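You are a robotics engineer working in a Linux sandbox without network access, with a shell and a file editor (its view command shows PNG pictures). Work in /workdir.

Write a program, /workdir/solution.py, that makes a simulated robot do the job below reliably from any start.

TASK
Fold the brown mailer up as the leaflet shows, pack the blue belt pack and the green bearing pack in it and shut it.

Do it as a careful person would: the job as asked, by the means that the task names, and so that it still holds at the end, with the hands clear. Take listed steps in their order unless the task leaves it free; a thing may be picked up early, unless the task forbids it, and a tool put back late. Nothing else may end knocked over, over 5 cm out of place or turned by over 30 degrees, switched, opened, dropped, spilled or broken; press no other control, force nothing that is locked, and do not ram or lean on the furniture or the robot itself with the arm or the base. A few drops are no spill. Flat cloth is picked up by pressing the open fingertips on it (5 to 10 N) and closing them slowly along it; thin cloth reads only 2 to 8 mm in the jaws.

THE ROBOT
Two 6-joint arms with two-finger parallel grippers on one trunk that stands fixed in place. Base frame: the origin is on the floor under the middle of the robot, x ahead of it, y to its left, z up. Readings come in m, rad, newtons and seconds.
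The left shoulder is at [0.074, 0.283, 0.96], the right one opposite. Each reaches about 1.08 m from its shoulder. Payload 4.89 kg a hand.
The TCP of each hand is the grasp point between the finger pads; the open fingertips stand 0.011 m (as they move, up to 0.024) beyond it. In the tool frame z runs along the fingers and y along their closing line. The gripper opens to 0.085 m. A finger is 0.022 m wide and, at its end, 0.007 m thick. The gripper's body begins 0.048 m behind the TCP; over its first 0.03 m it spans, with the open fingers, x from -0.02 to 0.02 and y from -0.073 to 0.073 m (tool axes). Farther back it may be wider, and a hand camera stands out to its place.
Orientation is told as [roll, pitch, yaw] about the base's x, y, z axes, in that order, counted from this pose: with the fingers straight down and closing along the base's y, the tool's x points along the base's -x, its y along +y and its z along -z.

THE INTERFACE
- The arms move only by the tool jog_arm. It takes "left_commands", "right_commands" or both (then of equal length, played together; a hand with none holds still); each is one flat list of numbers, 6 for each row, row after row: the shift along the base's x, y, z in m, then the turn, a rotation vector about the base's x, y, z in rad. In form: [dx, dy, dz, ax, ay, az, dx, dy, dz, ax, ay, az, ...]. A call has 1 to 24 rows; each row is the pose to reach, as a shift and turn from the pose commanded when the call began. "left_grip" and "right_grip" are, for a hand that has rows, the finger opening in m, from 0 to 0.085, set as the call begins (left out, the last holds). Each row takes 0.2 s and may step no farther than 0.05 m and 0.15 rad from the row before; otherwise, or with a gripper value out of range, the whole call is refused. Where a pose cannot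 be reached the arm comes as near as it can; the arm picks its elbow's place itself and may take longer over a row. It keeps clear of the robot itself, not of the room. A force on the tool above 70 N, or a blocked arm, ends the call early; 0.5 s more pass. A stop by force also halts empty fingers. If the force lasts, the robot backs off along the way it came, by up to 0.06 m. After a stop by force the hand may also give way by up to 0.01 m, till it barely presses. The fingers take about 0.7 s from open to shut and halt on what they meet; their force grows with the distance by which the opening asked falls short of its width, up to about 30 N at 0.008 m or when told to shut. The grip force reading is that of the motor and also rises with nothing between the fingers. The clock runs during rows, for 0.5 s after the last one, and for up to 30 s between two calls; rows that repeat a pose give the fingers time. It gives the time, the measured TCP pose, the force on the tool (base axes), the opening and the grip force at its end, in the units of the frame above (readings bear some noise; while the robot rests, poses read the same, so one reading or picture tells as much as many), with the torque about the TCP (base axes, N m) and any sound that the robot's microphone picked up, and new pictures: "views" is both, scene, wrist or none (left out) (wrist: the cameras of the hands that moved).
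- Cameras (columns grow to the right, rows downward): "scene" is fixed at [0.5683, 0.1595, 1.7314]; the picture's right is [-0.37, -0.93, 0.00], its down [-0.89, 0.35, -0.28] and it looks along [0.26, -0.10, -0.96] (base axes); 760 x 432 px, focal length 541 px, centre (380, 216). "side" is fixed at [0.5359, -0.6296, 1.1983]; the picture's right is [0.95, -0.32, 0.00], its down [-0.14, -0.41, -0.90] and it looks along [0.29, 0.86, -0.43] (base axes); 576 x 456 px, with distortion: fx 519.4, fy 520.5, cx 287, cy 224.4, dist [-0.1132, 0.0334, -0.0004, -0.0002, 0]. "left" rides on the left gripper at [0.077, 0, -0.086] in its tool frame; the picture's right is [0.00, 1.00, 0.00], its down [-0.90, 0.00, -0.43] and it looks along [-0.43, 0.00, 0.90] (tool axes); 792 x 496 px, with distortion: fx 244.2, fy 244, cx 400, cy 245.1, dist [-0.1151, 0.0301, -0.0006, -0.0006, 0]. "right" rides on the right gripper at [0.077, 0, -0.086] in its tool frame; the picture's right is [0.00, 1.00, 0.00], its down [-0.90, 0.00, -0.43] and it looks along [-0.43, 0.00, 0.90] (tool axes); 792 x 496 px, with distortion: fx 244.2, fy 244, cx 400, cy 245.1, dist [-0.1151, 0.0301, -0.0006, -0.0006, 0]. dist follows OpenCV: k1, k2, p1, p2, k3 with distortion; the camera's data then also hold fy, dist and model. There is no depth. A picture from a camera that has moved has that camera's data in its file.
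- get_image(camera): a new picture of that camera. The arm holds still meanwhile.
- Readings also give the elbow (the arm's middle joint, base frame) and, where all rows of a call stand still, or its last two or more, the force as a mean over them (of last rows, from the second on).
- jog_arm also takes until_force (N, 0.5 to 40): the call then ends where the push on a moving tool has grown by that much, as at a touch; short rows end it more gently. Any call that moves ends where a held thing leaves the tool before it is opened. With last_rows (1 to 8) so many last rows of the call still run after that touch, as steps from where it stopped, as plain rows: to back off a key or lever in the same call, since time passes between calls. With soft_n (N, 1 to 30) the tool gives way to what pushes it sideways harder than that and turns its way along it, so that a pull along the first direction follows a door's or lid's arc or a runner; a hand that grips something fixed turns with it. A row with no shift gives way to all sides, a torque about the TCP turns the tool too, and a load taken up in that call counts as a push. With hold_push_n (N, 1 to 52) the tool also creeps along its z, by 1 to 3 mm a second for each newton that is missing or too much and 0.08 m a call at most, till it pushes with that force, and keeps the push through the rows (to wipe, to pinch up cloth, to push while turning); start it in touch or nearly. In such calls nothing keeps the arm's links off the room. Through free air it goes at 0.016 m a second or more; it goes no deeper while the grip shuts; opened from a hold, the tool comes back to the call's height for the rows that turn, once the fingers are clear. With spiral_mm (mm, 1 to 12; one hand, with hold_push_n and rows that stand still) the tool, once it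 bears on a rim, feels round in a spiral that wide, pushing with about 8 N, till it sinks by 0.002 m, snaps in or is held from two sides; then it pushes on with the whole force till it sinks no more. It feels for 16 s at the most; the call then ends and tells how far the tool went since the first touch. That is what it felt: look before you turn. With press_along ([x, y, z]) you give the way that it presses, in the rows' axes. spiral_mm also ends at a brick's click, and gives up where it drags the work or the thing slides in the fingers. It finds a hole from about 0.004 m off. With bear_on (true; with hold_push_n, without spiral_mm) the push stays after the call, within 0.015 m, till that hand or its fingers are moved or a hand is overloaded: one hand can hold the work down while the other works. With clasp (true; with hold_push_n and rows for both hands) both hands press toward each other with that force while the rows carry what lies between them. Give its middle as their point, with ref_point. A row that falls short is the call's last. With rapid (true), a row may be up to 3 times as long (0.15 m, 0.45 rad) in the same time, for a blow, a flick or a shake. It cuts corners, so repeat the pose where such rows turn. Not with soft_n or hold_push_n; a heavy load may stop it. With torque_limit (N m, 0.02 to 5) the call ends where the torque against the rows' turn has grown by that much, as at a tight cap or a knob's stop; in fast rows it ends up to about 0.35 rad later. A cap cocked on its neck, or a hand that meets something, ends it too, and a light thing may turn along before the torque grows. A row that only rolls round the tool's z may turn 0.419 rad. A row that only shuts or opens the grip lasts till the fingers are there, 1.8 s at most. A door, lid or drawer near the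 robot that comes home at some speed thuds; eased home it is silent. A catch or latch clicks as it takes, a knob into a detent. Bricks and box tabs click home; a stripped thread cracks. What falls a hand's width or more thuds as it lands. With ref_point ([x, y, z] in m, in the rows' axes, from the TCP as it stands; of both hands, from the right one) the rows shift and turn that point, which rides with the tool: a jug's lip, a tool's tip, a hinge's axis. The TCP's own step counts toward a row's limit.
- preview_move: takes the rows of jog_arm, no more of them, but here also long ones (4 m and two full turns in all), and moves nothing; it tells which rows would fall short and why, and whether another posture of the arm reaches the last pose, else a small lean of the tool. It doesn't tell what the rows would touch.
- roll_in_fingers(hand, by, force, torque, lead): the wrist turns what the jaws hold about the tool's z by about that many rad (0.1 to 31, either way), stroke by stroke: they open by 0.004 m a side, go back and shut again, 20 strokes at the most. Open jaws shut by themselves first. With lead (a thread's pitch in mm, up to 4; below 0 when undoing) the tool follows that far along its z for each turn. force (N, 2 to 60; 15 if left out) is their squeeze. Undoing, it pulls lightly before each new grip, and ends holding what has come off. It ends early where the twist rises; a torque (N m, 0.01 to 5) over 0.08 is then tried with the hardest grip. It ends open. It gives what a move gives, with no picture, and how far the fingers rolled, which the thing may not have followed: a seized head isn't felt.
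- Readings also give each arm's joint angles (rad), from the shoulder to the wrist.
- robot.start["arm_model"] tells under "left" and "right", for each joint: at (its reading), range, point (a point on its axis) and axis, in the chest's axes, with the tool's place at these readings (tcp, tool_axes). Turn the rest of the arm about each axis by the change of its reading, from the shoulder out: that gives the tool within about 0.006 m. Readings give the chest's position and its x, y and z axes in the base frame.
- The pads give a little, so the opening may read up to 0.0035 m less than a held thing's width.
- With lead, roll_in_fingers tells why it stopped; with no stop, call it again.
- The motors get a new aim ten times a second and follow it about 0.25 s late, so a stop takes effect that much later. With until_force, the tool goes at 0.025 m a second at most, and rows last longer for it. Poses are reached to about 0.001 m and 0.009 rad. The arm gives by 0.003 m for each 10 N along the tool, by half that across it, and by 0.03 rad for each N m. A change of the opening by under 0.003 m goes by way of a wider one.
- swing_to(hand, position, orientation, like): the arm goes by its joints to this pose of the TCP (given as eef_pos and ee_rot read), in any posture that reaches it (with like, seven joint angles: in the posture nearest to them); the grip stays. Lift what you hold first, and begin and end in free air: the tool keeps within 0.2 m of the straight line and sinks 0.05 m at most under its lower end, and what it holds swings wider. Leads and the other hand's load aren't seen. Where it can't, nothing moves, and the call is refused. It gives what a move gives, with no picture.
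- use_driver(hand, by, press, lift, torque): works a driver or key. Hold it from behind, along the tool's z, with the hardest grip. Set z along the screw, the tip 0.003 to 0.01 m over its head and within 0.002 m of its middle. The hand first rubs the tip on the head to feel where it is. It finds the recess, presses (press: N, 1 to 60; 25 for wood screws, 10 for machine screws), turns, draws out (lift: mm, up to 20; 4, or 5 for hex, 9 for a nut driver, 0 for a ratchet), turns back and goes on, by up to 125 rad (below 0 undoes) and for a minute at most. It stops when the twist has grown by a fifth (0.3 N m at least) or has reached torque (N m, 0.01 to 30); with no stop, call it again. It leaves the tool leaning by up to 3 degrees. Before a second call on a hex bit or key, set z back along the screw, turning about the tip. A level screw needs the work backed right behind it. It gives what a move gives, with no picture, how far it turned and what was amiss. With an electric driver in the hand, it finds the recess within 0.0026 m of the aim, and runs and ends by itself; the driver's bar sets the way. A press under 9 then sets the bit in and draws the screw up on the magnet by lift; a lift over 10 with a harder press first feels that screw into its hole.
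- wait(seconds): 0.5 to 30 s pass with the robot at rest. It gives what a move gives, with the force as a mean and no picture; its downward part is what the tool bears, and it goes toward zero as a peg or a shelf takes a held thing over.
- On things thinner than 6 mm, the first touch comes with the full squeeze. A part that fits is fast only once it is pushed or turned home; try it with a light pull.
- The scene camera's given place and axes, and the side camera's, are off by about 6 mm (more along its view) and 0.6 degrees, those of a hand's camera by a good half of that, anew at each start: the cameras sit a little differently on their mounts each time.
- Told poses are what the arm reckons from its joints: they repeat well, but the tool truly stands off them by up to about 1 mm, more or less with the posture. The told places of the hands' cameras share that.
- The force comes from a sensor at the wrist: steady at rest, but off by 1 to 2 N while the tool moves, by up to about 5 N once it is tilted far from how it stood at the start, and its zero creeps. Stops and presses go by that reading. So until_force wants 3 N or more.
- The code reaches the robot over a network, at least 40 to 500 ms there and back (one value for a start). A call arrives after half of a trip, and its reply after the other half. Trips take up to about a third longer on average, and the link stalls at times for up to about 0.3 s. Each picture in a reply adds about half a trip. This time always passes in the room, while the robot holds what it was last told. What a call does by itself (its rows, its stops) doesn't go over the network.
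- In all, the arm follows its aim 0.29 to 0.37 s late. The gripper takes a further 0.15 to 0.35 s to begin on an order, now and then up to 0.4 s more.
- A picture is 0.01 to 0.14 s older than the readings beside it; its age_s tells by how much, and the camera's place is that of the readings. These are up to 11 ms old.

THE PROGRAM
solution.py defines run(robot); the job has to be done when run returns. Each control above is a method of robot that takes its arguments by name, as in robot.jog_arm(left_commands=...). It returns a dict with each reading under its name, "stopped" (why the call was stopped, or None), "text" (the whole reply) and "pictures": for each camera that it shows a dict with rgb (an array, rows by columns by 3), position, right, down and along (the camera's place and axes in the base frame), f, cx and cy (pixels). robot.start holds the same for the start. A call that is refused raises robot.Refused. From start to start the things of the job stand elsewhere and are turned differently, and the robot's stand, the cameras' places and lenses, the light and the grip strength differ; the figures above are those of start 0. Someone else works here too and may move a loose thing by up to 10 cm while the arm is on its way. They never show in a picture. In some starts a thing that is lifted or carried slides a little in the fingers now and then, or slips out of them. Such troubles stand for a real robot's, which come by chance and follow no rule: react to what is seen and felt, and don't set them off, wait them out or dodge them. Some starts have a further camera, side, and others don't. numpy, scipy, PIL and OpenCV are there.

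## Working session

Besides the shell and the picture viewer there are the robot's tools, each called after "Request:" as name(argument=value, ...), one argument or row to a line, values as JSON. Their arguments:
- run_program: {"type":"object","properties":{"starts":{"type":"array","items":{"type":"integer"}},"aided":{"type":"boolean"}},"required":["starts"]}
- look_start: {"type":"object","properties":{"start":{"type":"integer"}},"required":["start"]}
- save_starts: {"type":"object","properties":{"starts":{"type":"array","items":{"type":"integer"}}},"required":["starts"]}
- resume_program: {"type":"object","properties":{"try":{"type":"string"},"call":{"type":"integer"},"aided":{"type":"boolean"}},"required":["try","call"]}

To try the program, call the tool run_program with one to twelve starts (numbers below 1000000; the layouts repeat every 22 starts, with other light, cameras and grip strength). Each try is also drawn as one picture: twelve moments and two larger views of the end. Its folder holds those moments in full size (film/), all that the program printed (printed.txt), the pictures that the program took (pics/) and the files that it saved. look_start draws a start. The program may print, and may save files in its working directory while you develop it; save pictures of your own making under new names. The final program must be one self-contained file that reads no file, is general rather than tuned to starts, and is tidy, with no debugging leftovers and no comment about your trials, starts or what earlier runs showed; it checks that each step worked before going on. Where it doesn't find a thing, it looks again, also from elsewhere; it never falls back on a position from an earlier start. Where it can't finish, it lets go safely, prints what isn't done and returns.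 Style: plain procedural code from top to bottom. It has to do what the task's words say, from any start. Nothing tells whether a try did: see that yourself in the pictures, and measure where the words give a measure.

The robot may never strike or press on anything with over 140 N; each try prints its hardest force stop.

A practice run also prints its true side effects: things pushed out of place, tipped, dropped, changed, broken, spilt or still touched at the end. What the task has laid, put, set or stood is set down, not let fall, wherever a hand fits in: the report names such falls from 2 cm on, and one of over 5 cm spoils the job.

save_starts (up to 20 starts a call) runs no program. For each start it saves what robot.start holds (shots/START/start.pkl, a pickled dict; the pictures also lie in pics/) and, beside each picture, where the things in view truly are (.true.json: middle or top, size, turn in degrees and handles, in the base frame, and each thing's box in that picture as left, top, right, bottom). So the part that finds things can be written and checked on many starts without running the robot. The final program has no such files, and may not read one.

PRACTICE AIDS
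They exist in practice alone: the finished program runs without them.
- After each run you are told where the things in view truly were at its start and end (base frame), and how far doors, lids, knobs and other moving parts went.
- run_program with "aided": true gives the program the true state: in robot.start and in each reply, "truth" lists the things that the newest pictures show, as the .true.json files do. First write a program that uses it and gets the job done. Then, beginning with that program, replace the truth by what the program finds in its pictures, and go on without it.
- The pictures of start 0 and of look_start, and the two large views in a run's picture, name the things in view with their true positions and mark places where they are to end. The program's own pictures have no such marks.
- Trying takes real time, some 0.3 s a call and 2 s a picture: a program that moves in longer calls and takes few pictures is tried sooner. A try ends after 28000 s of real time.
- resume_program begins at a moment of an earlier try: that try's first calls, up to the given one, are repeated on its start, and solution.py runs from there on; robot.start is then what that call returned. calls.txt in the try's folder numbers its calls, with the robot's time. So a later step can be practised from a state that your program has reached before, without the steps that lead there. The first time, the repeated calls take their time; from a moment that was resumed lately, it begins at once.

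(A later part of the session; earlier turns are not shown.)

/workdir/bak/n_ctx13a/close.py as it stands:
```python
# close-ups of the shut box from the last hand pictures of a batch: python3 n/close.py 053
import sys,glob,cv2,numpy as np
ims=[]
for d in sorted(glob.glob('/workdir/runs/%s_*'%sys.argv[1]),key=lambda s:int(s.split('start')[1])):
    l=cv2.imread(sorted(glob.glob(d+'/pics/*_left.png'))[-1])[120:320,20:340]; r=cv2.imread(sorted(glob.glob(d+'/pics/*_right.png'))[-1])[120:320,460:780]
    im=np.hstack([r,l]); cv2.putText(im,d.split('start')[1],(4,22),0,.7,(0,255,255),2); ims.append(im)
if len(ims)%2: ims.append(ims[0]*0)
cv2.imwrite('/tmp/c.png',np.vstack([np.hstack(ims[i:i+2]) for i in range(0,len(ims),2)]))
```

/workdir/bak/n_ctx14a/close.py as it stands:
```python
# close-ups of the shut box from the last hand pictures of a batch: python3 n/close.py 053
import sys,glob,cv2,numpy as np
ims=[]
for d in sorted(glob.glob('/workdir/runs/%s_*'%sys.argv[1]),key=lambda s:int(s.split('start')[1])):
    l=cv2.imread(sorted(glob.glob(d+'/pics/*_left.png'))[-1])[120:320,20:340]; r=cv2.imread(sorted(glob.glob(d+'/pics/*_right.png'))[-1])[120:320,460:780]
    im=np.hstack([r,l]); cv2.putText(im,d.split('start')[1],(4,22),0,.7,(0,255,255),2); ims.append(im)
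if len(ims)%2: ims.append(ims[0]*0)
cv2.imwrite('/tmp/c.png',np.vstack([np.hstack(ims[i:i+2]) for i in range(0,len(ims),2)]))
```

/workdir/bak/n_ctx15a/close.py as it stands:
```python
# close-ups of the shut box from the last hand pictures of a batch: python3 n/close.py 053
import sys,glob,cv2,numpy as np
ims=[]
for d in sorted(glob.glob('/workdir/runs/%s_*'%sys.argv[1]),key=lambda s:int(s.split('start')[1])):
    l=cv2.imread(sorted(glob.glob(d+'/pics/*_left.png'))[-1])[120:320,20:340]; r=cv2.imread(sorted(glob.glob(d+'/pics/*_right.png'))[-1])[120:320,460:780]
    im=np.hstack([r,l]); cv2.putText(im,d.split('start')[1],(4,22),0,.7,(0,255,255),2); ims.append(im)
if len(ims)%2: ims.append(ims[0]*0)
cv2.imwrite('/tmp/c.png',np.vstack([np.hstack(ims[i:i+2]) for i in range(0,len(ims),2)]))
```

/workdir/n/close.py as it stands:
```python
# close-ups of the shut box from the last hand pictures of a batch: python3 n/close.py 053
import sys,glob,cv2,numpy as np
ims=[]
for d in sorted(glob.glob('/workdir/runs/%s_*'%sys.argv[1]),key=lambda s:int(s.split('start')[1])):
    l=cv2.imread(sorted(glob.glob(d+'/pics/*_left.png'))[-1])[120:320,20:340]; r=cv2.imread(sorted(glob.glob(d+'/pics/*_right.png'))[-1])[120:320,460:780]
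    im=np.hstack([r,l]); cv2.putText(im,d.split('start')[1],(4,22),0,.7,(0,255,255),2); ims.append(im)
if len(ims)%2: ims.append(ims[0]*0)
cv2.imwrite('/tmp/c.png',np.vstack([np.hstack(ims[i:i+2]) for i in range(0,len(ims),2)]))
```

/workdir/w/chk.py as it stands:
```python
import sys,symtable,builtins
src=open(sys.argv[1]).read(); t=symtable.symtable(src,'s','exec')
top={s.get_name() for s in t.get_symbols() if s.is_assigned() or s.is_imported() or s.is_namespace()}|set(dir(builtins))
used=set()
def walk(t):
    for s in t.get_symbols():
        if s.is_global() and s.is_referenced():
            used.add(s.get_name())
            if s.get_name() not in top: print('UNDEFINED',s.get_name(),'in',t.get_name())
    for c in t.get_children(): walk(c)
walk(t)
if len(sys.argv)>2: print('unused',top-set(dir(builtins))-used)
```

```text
truly, at the start (base frame, m): brown mailer middle [0.749, 0.162, 0.741], turned -101.0 degrees; blue belt pack middle [0.938, 0.381, 0.748], turned 65.0 degrees; brown mailer inside top [0.753, 0.162, 0.743], turned -101.0 degrees; green bearing pack middle [0.956, -0.12, 0.748], turned -61.0 degrees; brown mailer right inner wall middle [0.712, -0.021, 0.741], turned to 0.0 degrees (shut 90.0, open 0.0); brown mailer right front ear middle [0.644, 0.066, 0.741], turned to -0.0 degrees (shut 90.0, open 0.0); brown mailer right wall top middle [0.719, 0.01, 0.741], turned to 0.0 degrees (shut 90.0, open 0.0); brown mailer right outer wall middle [0.725, 0.042, 0.741], turned to -0.0 degrees (shut 90.0, open 0.0); brown mailer left front ear middle [0.689, 0.291, 0.741], turned to -0.0 degrees (shut 90.0, open 0.0); brown mailer left inner wall middle [0.786, 0.345, 0.741], turned to 0.0 degrees (shut 90.0, open 0.0); brown mailer left wall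 top middle [0.78, 0.314, 0.741], turned to 0.0 degrees (shut 90.0, open 0.0); brown mailer right back ear middle [0.809, 0.033, 0.741], turned to 0.0 degrees (shut 90.0, open 0.0); brown mailer front wall middle [0.666, 0.179, 0.741], turned to 0.0 degrees (shut 90.0, open 0.0); brown mailer left outer wall middle [0.773, 0.282, 0.741], turned to -0.0 degrees (shut 90.0, open 0.0); green cloth middle [0.738, -0.349, 0.755], its own corners [[0.784, -0.305, 0.741], [0.672, -0.336, 0.741], [0.655, -0.407, 0.741], [0.863, -0.376, 0.741]], 30% lying open
truly, at the end (base frame, m): brown mailer middle [0.672, 0.135, 0.741], turned -88.0 degrees; blue belt pack middle [0.7, 0.138, 0.751], turned 92.0 degrees; brown mailer inside top [0.676, 0.135, 0.743], turned -88.0 degrees; green bearing pack middle [0.647, 0.137, 0.751], turned -88.0 degrees; brown mailer right wall top middle [0.675, 0.045, 0.8], turned to 87.2 degrees (shut 90.0, open 0.0); brown mailer left wall top middle [0.669, 0.225, 0.8], turned to 87.5 degrees (shut 90.0, open 0.0); brown mailer right outer wall middle [0.675, 0.041, 0.771], turned to 89.5 degrees (shut 90.0, open 0.0); brown mailer left outer wall middle [0.668, 0.228, 0.771], turned to 89.5 degrees (shut 90.0, open 0.0); brown mailer right lid wing middle [0.675, 0.053, 0.776], turned to 90.6 degrees (shut 90.0, open 0.0); brown mailer right inner wall middle [0.675, 0.048, 0.771], turned to 92.0 degrees (shut 90.0, open 0.0); brown mailer right front ear middle [0.64, 0.044, 0.772], turned to 89.4 degrees (shut 90.0, open 0.0); brown mailer left lid wing middle [0.669, 0.217, 0.776], turned to 89.2 degrees (shut 90.0, open 0.0); brown mailer left inner wall middle [0.669, 0.221, 0.771], turned to 91.8 degrees (shut 90.0, open 0.0); brown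 mailer right back ear middle [0.706, 0.046, 0.769], turned to 89.5 degrees (shut 90.0, open 0.0); brown mailer left back ear middle [0.699, 0.226, 0.769], turned to 89.5 degrees (shut 90.0, open 0.0); brown mailer left front ear middle [0.634, 0.224, 0.772], turned to 89.4 degrees (shut 90.0, open 0.0)
truly, parts that move: brown mailer right inner wall turns from 90 (shut) to 0 (open) degrees: 0 at the start, 0 to 109.9 on the way, 92 at the end; brown mailer right front ear turns from 90 (shut) to 0 (open) degrees: -0 at the start, -24.1 to 154.7 on the way, 89.4 at the end; brown mailer right wall top turns from 90 (shut) to 0 (open) degrees: 0 at the start, 0 to 90.4 on the way, 87.2 at the end; brown mailer right outer wall turns from 90 (shut) to 0 (open) degrees: -0 at the start, -0.3 to 90.4 on the way, 89.5 at the end; brown mailer left front ear turns from 90 (shut) to 0 (open) degrees: -0 at the start, -24.1 to 156.7 on the way, 89.4 at the end; brown mailer left inner wall turns from 90 (shut) to 0 (open) degrees: 0 at the start, 0 to 117.6 on the way, 91.8 at the end; brown mailer left wall top turns from 90 (shut) to 0 (open) degrees: 0 at the start, 0 to 89.9 on the way, 87.5 at the end; brown mailer right back ear turns from 90 (shut) to 0 (open) degrees: 0 at the start, -17.3 to 163 on the way, 89.5 at the end
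The mailer is folded, packed and shut.

start 190: the program ran to its end; ended at 578 s after 236 calls; force stops 0; side effects: none; picture: runs/075_start190/film.png
truly, at the start (base frame, m): brown mailer middle [0.762, 0.108, 0.741], turned -111.0 degrees; blue belt pack middle [0.878, 0.44, 0.748], turned 160.0 degrees; brown mailer inside top [0.766, 0.106, 0.743], turned -111.0 degrees; green bearing pack middle [0.803, -0.124, 0.748], turned 101.0 degrees; brown mailer right inner wall middle [0.694, -0.066, 0.741], turned to 0.0 degrees (shut 90.0, open 0.0); brown mailer left front ear middle [0.725, 0.245, 0.741], turned to -0.0 degrees (shut 90.0, open 0.0); brown mailer right wall top middle [0.706, -0.037, 0.741], turned to 0.0 degrees (shut 90.0, open 0.0); brown mailer right outer wall middle [0.718, -0.007, 0.741], turned to -0.0 degrees (shut 90.0, open 0.0); brown mailer right front ear middle [0.642, 0.031, 0.741], turned to -0.0 degrees (shut 90.0, open 0.0); green cloth middle [0.738, -0.349, 0.755], its own corners [[0.784, -0.305, 0.741], [0.672, -0.336, 0.741], [0.655, -0.407, 0.741], [0.863, -0.376, 0.741]], 30% lying open; brown mailer right back ear middle [0.799, -0.03, 0.741], turned to 0.0 degrees (shut 90.0, open 0.0); brown mailer front wall middle [0.682, 0.138, 0.741], turned to 0.0 degrees (shut 90.0, open 0.0); brown mailer left inner wall middle [0.83, 0.282, 0.741], turned to 0.0 degrees (shut 90.0, open 0.0); purple dusting nozzle middle [0.902, -0.255, 0.779], turned -90.0 degrees; brown mailer left wall top middle [0.818, 0.252, 0.741], turned to 0.0 degrees (shut 90.0, open 0.0); brown mailer left outer wall middle [0.806, 0.222, 0.741], turned to -0.0 degrees (shut 90.0, open 0.0)
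truly, at the end (base frame, m): brown mailer middle [0.68, 0.165, 0.741], turned -90.0 degrees; blue belt pack middle [0.708, 0.163, 0.751], turned 90.0 degrees; brown mailer inside top [0.684, 0.165, 0.743], turned -90.0 degrees; green bearing pack middle [0.654, 0.164, 0.751], turned 90.0 degrees; brown mailer left wall top middle [0.68, 0.255, 0.799], turned to 90.8 degrees (shut 90.0, open 0.0); brown mailer right wall top middle [0.68, 0.074, 0.799], turned to 91.7 degrees (shut 90.0, open 0.0); brown mailer left outer wall middle [0.68, 0.258, 0.771], turned to 89.5 degrees (shut 90.0, open 0.0); brown mailer right outer wall middle [0.68, 0.071, 0.771], turned to 89.5 degrees (shut 90.0, open 0.0); brown mailer left lid wing middle [0.68, 0.246, 0.776], turned to 92.0 degrees (shut 90.0, open 0.0); brown mailer left inner wall middle [0.68, 0.251, 0.771], turned to 88.5 degrees (shut 90.0, open 0.0); brown mailer left front ear middle [0.646, 0.255, 0.771], turned to 89.4 degrees (shut 90.0, open 0.0); brown mailer left back ear middle [0.711, 0.255, 0.769], turned to 89.5 degrees (shut 90.0, open 0.0); brown mailer right lid wing middle [0.68, 0.084, 0.776], turned to 92.5 degrees (shut 90.0, open 0.0); brown mailer right inner wall middle [0.68, 0.078, 0.771], turned to 87.6 degrees (shut 90.0, open 0.0); brown mailer right front ear middle [0.646, 0.075, 0.771], turned to 89.4 degrees (shut 90.0, open 0.0); brown mailer right back ear middle [0.711, 0.074, 0.769], turned to 89.5 degrees (shut 90.0, open 0.0)
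truly, parts that move: brown mailer right inner wall turns from 90 (shut) to 0 (open) degrees: 0 at the start, 0 to 109.5 on the way, 87.6 at the end; brown mailer left front ear turns from 90 (shut) to 0 (open) degrees: -0 at the start, -19.7 to 161.3 on the way, 89.4 at the end; brown mailer right wall top turns from 90 (shut) to 0 (open) degrees: 0 at the start, 0 to 93.9 on the way, 91.7 at the end; brown mailer right outer wall turns from 90 (shut) to 0 (open) degrees: -0 at the start, -0 to 90.4 on the way, 89.5 at the end; brown mailer right front ear turns from 90 (shut) to 0 (open) degrees: -0 at the start, -19.7 to 155.1 on the way, 89.4 at the end; brown mailer right back ear turns from 90 (shut) to 0 (open) degrees: 0 at the start, -18.3 to 157.4 on the way, 89.5 at the end; brown mailer front wall turns from 90 (shut) to 0 (open) degrees: 0 at the start, -0.8 to 142.3 on the way, 84.7 at the end; brown mailer left inner wall turns from 90 (shut) to 0 (open) degrees: 0 at the start, 0 to 117.2 on the way, 88.5 at the end
The mailer is folded, packed and shut.

start 191: the program ran to its end; ended at 581 s after 253 calls; force stops 0; side effects: none; picture: runs/075_start191/film.png
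truly, at the start (base frame, m): brown mailer middle [0.736, 0.165, 0.741], turned -76.0 degrees; blue belt pack middle [0.887, 0.394, 0.748], turned 29.0 degrees; brown mailer inside top [0.74, 0.165, 0.743], turned -76.0 degrees; green bearing pack middle [0.974, -0.035, 0.748], turned 62.0 degrees; brown mailer left inner wall middle [0.691, 0.346, 0.741], turned to 0.0 degrees (shut 90.0, open 0.0); brown mailer left wall top middle [0.699, 0.315, 0.741], turned to 0.0 degrees (shut 90.0, open 0.0); brown mailer left front ear middle [0.627, 0.256, 0.741], turned to -0.0 degrees (shut 90.0, open 0.0); brown mailer left outer wall middle [0.707, 0.283, 0.741], turned to -0.0 degrees (shut 90.0, open 0.0); brown mailer left back ear middle [0.79, 0.296, 0.741], turned to 0.0 degrees (shut 90.0, open 0.0); brown mailer right front ear middle [0.682, 0.033, 0.741], turned to -0.0 degrees (shut 90.0, open 0.0); brown mailer front wall middle [0.654, 0.144, 0.741], turned to 0.0 degrees (shut 90.0, open 0.0); brown mailer left lid wing middle [0.877, 0.306, 0.741], turned to 0.0 degrees (shut 90.0, open 0.0); brown mailer right inner wall middle [0.782, -0.017, 0.741], turned to 0.0 degrees (shut 90.0, open 0.0); green cloth middle [0.738, -0.349, 0.755], its own corners [[0.784, -0.305, 0.741], [0.672, -0.336, 0.741], [0.655, -0.407, 0.741], [0.863, -0.376, 0.741]], 30% lying open; brown mailer right wall top middle [0.774, 0.014, 0.741], turned to 0.0 degrees (shut 90.0, open 0.0); brown mailer back wall middle [0.819, 0.185, 0.741], turned to -0.0 degrees (shut 90.0, open 0.0)
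truly, at the end (base frame, m): brown mailer middle [0.678, 0.167, 0.741], turned -89.0 degrees; blue belt pack middle [0.707, 0.165, 0.751], turned 91.0 degrees; brown mailer inside top [0.682, 0.167, 0.743], turned -89.0 degrees; green bearing pack middle [0.653, 0.166, 0.751], turned 92.0 degrees; brown mailer left wall top middle [0.677, 0.257, 0.799], turned to 92.2 degrees (shut 90.0, open 0.0); brown mailer right wall top middle [0.679, 0.077, 0.799], turned to 92.9 degrees (shut 90.0, open 0.0); brown mailer left outer wall middle [0.677, 0.26, 0.771], turned to 89.5 degrees (shut 90.0, open 0.0); brown mailer right outer wall middle [0.679, 0.073, 0.771], turned to 89.5 degrees (shut 90.0, open 0.0); brown mailer left lid wing middle [0.677, 0.248, 0.776], turned to 91.6 degrees (shut 90.0, open 0.0); brown mailer left inner wall middle [0.677, 0.253, 0.771], turned to 87.1 degrees (shut 90.0, open 0.0); brown mailer right lid wing middle [0.679, 0.086, 0.776], turned to 92.1 degrees (shut 90.0, open 0.0); brown mailer right inner wall middle [0.679, 0.081, 0.771], turned to 86.4 degrees (shut 90.0, open 0.0); brown mailer left back ear middle [0.708, 0.257, 0.769], turned to 89.5 degrees (shut 90.0, open 0.0); brown mailer left front ear middle [0.644, 0.257, 0.77], turned to 89.5 degrees (shut 90.0, open 0.0); brown mailer right back ear middle [0.71, 0.077, 0.769], turned to 89.5 degrees (shut 90.0, open 0.0); brown mailer right front ear middle [0.646, 0.076, 0.77], turned to 89.5 degrees (shut 90.0, open 0.0)
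truly, parts that move: brown mailer left inner wall turns from 90 (shut) to 0 (open) degrees: 0 at the start, 0 to 106.8 on the way, 87.1 at the end; brown mailer left wall top turns from 90 (shut) to 0 (open) degrees: 0 at the start, 0 to 98.1 on the way, 92.2 at the end; brown mailer left front ear turns from 90 (shut) to 0 (open) degrees: -0 at the start, -26.8 to 158.4 on the way, 89.5 at the end; brown mailer left outer wall turns from 90 (shut) to 0 (open) degrees: -0 at the start, -0 to 90.3 on the way, 89.5 at the end; brown mailer left back ear turns from 90 (shut) to 0 (open) degrees: 0 at the start, -16.3 to 159.7 on the way, 89.5 at the end; brown mailer right front ear turns from 90 (shut) to 0 (open) degrees: -0 at the start, -26.8 to 150 on the way, 89.5 at the end; brown mailer front wall turns from 90 (shut) to 0 (open) degrees: 0 at the start, -1 to 145 on the way, 88 at the end; brown mailer left lid wing turns from 90 (shut) to 0 (open) degrees: 0 at the start, 0 to 172 on the way, 91.6 at the end
The mailer is folded, packed and shut.

start 192: the program ran to its end; ended at 574 s after 286 calls; force stops 0; side effects: none; picture: runs/075_start192/film.png
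truly, at the start (base frame, m): brown mailer middle [0.778, 0.233, 0.741], turned -67.0 degrees; blue belt pack middle [1.033, 0.486, 0.748], turned -94.0 degrees; brown mailer inside top [0.782, 0.235, 0.743], turned -67.0 degrees; green bearing pack middle [0.973, -0.028, 0.748], turned -58.0 degrees; brown mailer left inner wall middle [0.706, 0.405, 0.741], turned to 0.0 degrees (shut 90.0, open 0.0); brown mailer left wall top middle [0.718, 0.376, 0.741], turned to 0.0 degrees (shut 90.0, open 0.0); brown mailer left outer wall middle [0.731, 0.346, 0.741], turned to -0.0 degrees (shut 90.0, open 0.0); brown mailer left front ear middle [0.656, 0.306, 0.741], turned to -0.0 degrees (shut 90.0, open 0.0); brown mailer left back ear middle [0.811, 0.372, 0.741], turned to 0.0 degrees (shut 90.0, open 0.0); brown mailer left lid wing middle [0.895, 0.394, 0.741], turned to 0.0 degrees (shut 90.0, open 0.0); brown mailer front wall middle [0.7, 0.2, 0.741], turned to 0.0 degrees (shut 90.0, open 0.0); brown mailer back wall middle [0.857, 0.266, 0.741], turned to -0.0 degrees (shut 90.0, open 0.0); brown mailer lid middle [0.934, 0.299, 0.741], turned to -0.0 degrees (shut 90.0, open 0.0); yellow duster middle [0.904, -0.522, 0.757], its own corners [[0.97, -0.575, 0.741], [0.863, -0.579, 0.749], [0.796, -0.57, 0.749], [0.965, -0.373, 0.741]], 38% lying open; green cloth middle [0.788, -0.299, 0.755], its own corners [[0.834, -0.255, 0.741], [0.722, -0.286, 0.741], [0.705, -0.357, 0.741], [0.913, -0.326, 0.741]], 30% lying open
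truly, at the end (base frame, m): brown mailer middle [0.726, 0.164, 0.741], turned -88.0 degrees; blue belt pack middle [0.754, 0.167, 0.751], turned -88.0 degrees; brown mailer inside top [0.73, 0.164, 0.743], turned -88.0 degrees; green bearing pack middle [0.701, 0.163, 0.751], turned -88.0 degrees; brown mailer left wall top middle [0.723, 0.254, 0.8], turned to 87.8 degrees (shut 90.0, open 0.0); brown mailer right wall top middle [0.729, 0.074, 0.8], turned to 88.5 degrees (shut 90.0, open 0.0); brown mailer left outer wall middle [0.723, 0.257, 0.771], turned to 89.5 degrees (shut 90.0, open 0.0); brown mailer right outer wall middle [0.729, 0.07, 0.771], turned to 89.5 degrees (shut 90.0, open 0.0); brown mailer left lid wing middle [0.724, 0.246, 0.776], turned to 89.9 degrees (shut 90.0, open 0.0); brown mailer left inner wall middle [0.723, 0.25, 0.771], turned to 91.5 degrees (shut 90.0, open 0.0); brown mailer right lid wing middle [0.729, 0.082, 0.776], turned to 91.2 degrees (shut 90.0, open 0.0); brown mailer right inner wall middle [0.729, 0.078, 0.771], turned to 90.8 degrees (shut 90.0, open 0.0); brown mailer left back ear middle [0.754, 0.255, 0.769], turned to 89.5 degrees (shut 90.0, open 0.0); brown mailer right front ear middle [0.695, 0.073, 0.772], turned to 89.4 degrees (shut 90.0, open 0.0); brown mailer left front ear middle [0.689, 0.253, 0.772], turned to 89.4 degrees (shut 90.0, open 0.0); brown mailer right back ear middle [0.76, 0.075, 0.769], turned to 89.5 degrees (shut 90.0, open 0.0)
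truly, parts that move: brown mailer left inner wall turns from 90 (shut) to 0 (open) degrees: 0 at the start, 0 to 117.2 on the way, 91.5 at the end; brown mailer left wall top turns from 90 (shut) to 0 (open) degrees: 0 at the start, 0 to 90.6 on the way, 87.8 at the end; brown mailer left outer wall turns from 90 (shut) to 0 (open) degrees: -0 at the start, -0 to 90.4 on the way, 89.5 at the end; brown mailer left front ear turns from 90 (shut) to 0 (open) degrees: -0 at the start, -14 to 160.4 on the way, 89.4 at the end; brown mailer left back ear turns from 90 (shut) to 0 (open) degrees: 0 at the start, -15.4 to 159.7 on the way, 89.5 at the end; brown mailer left lid wing turns from 90 (shut) to 0 (open) degrees: 0 at the start, 0 to 172 on the way, 89.9 at the end; brown mailer front wall turns from 90 (shut) to 0 (open) degrees: 0 at the start, -0.9 to 140.8 on the way, 84.2 at the end; brown mailer back wall turns from 90 (shut) to 0 (open) degrees: -0 at the start, -0.4 to 142.3 on the way, 91.3 at the end
The mailer is folded, packed and shut.

start 193: the program ran to its end; ended at 469 s after 234 calls; force stops 0; side effects: none; picture: runs/075_start193/film.png
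truly, at the start (base frame, m): brown mailer middle [0.767, 0.057, 0.741], turned -119.0 degrees; blue belt pack middle [0.936, 0.29, 0.748], turned 0.0 degrees; brown mailer inside top [0.77, 0.055, 0.743], turned -119.0 degrees; green bearing pack middle [0.927, -0.266, 0.748], turned 49.0 degrees; brown mailer right inner wall middle [0.675, -0.106, 0.741], turned to 0.0 degrees (shut 90.0, open 0.0); green cloth middle [0.738, -0.449, 0.755], its own corners [[0.784, -0.405, 0.741], [0.672, -0.436, 0.741], [0.655, -0.507, 0.741], [0.863, -0.476, 0.741]], 30% lying open; brown mailer right wall top middle [0.691, -0.078, 0.741], turned to 0.0 degrees (shut 90.0, open 0.0); brown mailer right outer wall middle [0.706, -0.05, 0.741], turned to -0.0 degrees (shut 90.0, open 0.0); brown mailer left front ear middle [0.749, 0.198, 0.741], turned to -0.0 degrees (shut 90.0, open 0.0); brown mailer right back ear middle [0.784, -0.085, 0.741], turned to 0.0 degrees (shut 90.0, open 0.0); purple dusting nozzle middle [0.902, -0.355, 0.779], turned -90.0 degrees; brown mailer front wall middle [0.692, 0.099, 0.741], turned to 0.0 degrees (shut 90.0, open 0.0); brown mailer right front ear middle [0.637, -0.002, 0.741], turned to -0.0 degrees (shut 90.0, open 0.0); brown mailer right lid wing middle [0.864, -0.117, 0.741], turned to 0.0 degrees (shut 90.0, open 0.0); white narrow nozzle middle [0.902, -0.445, 0.782], turned -90.0 degrees; brown mailer left outer wall middle [0.827, 0.163, 0.741], turned to -0.0 degrees (shut 90.0, open 0.0)
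truly, at the end (base frame, m): brown mailer middle [0.678, 0.079, 0.741], turned -89.0 degrees; blue belt pack middle [0.707, 0.079, 0.751], turned 91.0 degrees; brown mailer inside top [0.682, 0.079, 0.743], turned -89.0 degrees; green bearing pack middle [0.653, 0.077, 0.751], turned 91.0 degrees; brown mailer left wall top middle [0.677, 0.17, 0.799], turned to 92.1 degrees (shut 90.0, open 0.0); brown mailer right wall top middle [0.679, -0.011, 0.799], turned to 93.1 degrees (shut 90.0, open 0.0); brown mailer left outer wall middle [0.677, 0.173, 0.771], turned to 89.5 degrees (shut 90.0, open 0.0); brown mailer right outer wall middle [0.679, -0.014, 0.771], turned to 89.5 degrees (shut 90.0, open 0.0); brown mailer left lid wing middle [0.677, 0.162, 0.776], turned to 89.1 degrees (shut 90.0, open 0.0); brown mailer left inner wall middle [0.677, 0.166, 0.771], turned to 87.2 degrees (shut 90.0, open 0.0); brown mailer left back ear middle [0.708, 0.17, 0.769], turned to 89.5 degrees (shut 90.0, open 0.0); brown mailer left front ear middle [0.643, 0.169, 0.771], turned to 89.5 degrees (shut 90.0, open 0.0); brown mailer right lid wing middle [0.679, -0.002, 0.776], turned to 90.3 degrees (shut 90.0, open 0.0); brown mailer right inner wall middle [0.679, -0.007, 0.771], turned to 86.2 degrees (shut 90.0, open 0.0); brown mailer right front ear middle [0.645, -0.011, 0.771], turned to 89.5 degrees (shut 90.0, open 0.0); brown mailer right back ear middle [0.71, -0.01, 0.769], turned to 89.5 degrees (shut 90.0, open 0.0)
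truly, parts that move: brown mailer right inner wall turns from 90 (shut) to 0 (open) degrees: 0 at the start, 0 to 108.7 on the way, 86.2 at the end; brown mailer right wall top turns from 90 (shut) to 0 (open) degrees: 0 at the start, 0 to 99 on the way, 93.1 at the end; brown mailer right outer wall turns from 90 (shut) to 0 (open) degrees: -0 at the start, -0 to 90.4 on the way, 89.5 at the end; brown mailer left front ear turns from 90 (shut) to 0 (open) degrees: -0 at the start, -14.8 to 160 on the way, 89.5 at the end; brown mailer right back ear turns from 90 (shut) to 0 (open) degrees: 0 at the start, -15.4 to 160.2 on the way, 89.5 at the end; brown mailer front wall turns from 90 (shut) to 0 (open) degrees: 0 at the start, -1 to 141.2 on the way, 86.2 at the end; brown mailer right front ear turns from 90 (shut) to 0 (open) degrees: -0 at the start, -14.8 to 155.1 on the way, 89.5 at the end; brown mailer right lid wing turns from 90 (shut) to 0 (open) degrees: 0 at the start, 0 to 171.6 on the way, 90.3 at the end
The mailer is folded, packed and shut.
```

```bash
cd /workdir; cmp solution.py bak/final_d.py; R=$(ls runs | tail -1 | cut -c1-3); echo $R; for d in runs/${R}_*; do echo $d $(cat $d/printed.txt) $(tail -1 $d/calls.txt); done; python3 n/close.py $R
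```

```text
075
runs/075_start184 The mailer is folded, packed and shut. 252 594.3 s get_image
runs/075_start185 The mailer is folded, packed and shut. 273 657.5 s get_image
runs/075_start186 The mailer is folded, packed and shut. 271 594.9 s get_image
runs/075_start187 The mailer is folded, packed and shut. 250 501.0 s get_image
runs/075_start188 The mailer is folded, packed and shut. 284 623.9 s get_image
runs/075_start189 The mailer is folded, packed and shut. 262 514.0 s get_image
runs/075_start190 The mailer is folded, packed and shut. 236 577.6 s get_image
runs/075_start191 The mailer is folded, packed and shut. 253 580.8 s get_image
runs/075_start192 The mailer is folded, packed and shut. 286 573.6 s get_image
runs/075_start193 The mailer is folded, packed and shut. 234 468.5 s get_image
```

View /tmp/c.png

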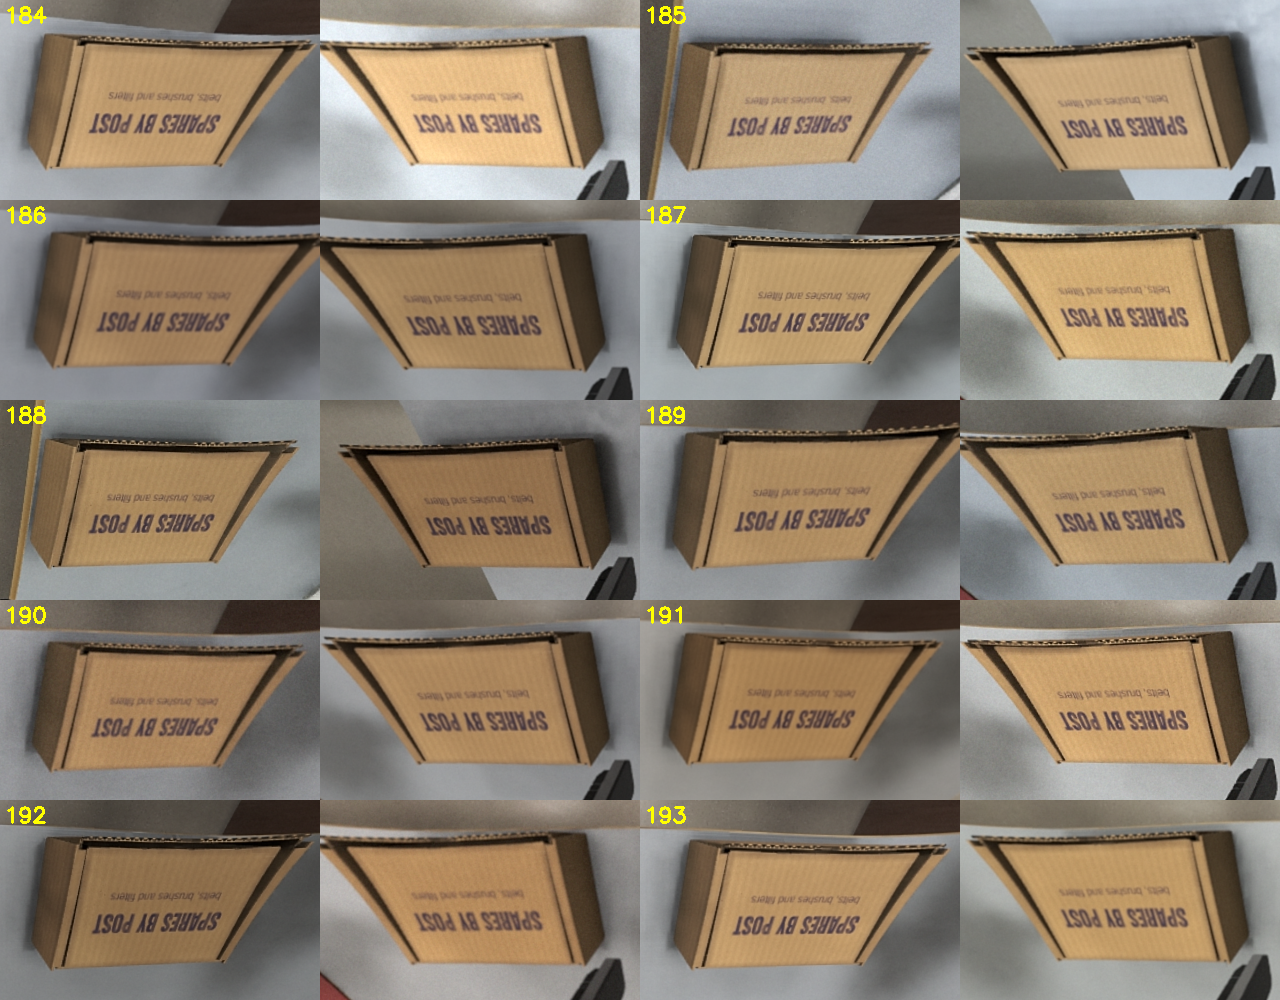

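```bash
cd /workdir; cmp solution.py bak/final_d.py && echo same; wc -l solution.py; grep -nE "^(import|from) |open\(|imwrite|imread|pickle|truth|DEV|_log|time\.sleep" solution.py; grep -n "print(" solution.py; grep -nE "#|\"\"\"" solution.py | grep -iE "trial|start [0-9]|earlier|run [0-9]|showed|debug|todo"; python3 w/chk.py solution.py; awk 'length>120' solution.py | wc -l; grep -c "carrying" solution.py
```

```text
same
1625 solution.py
5:from its front, y toward the lid, z up.
7:import re
9:import cv2
10:import numpy as np
11:from scipy.spatial.transform import Rotation
1602:            print(f'The {h} hand could not be drawn back.')
1622:        print('The mailer is folded, packed and shut.')
1625:        print(f'The mailer is not {undone}: {trouble}.')
0
0
```

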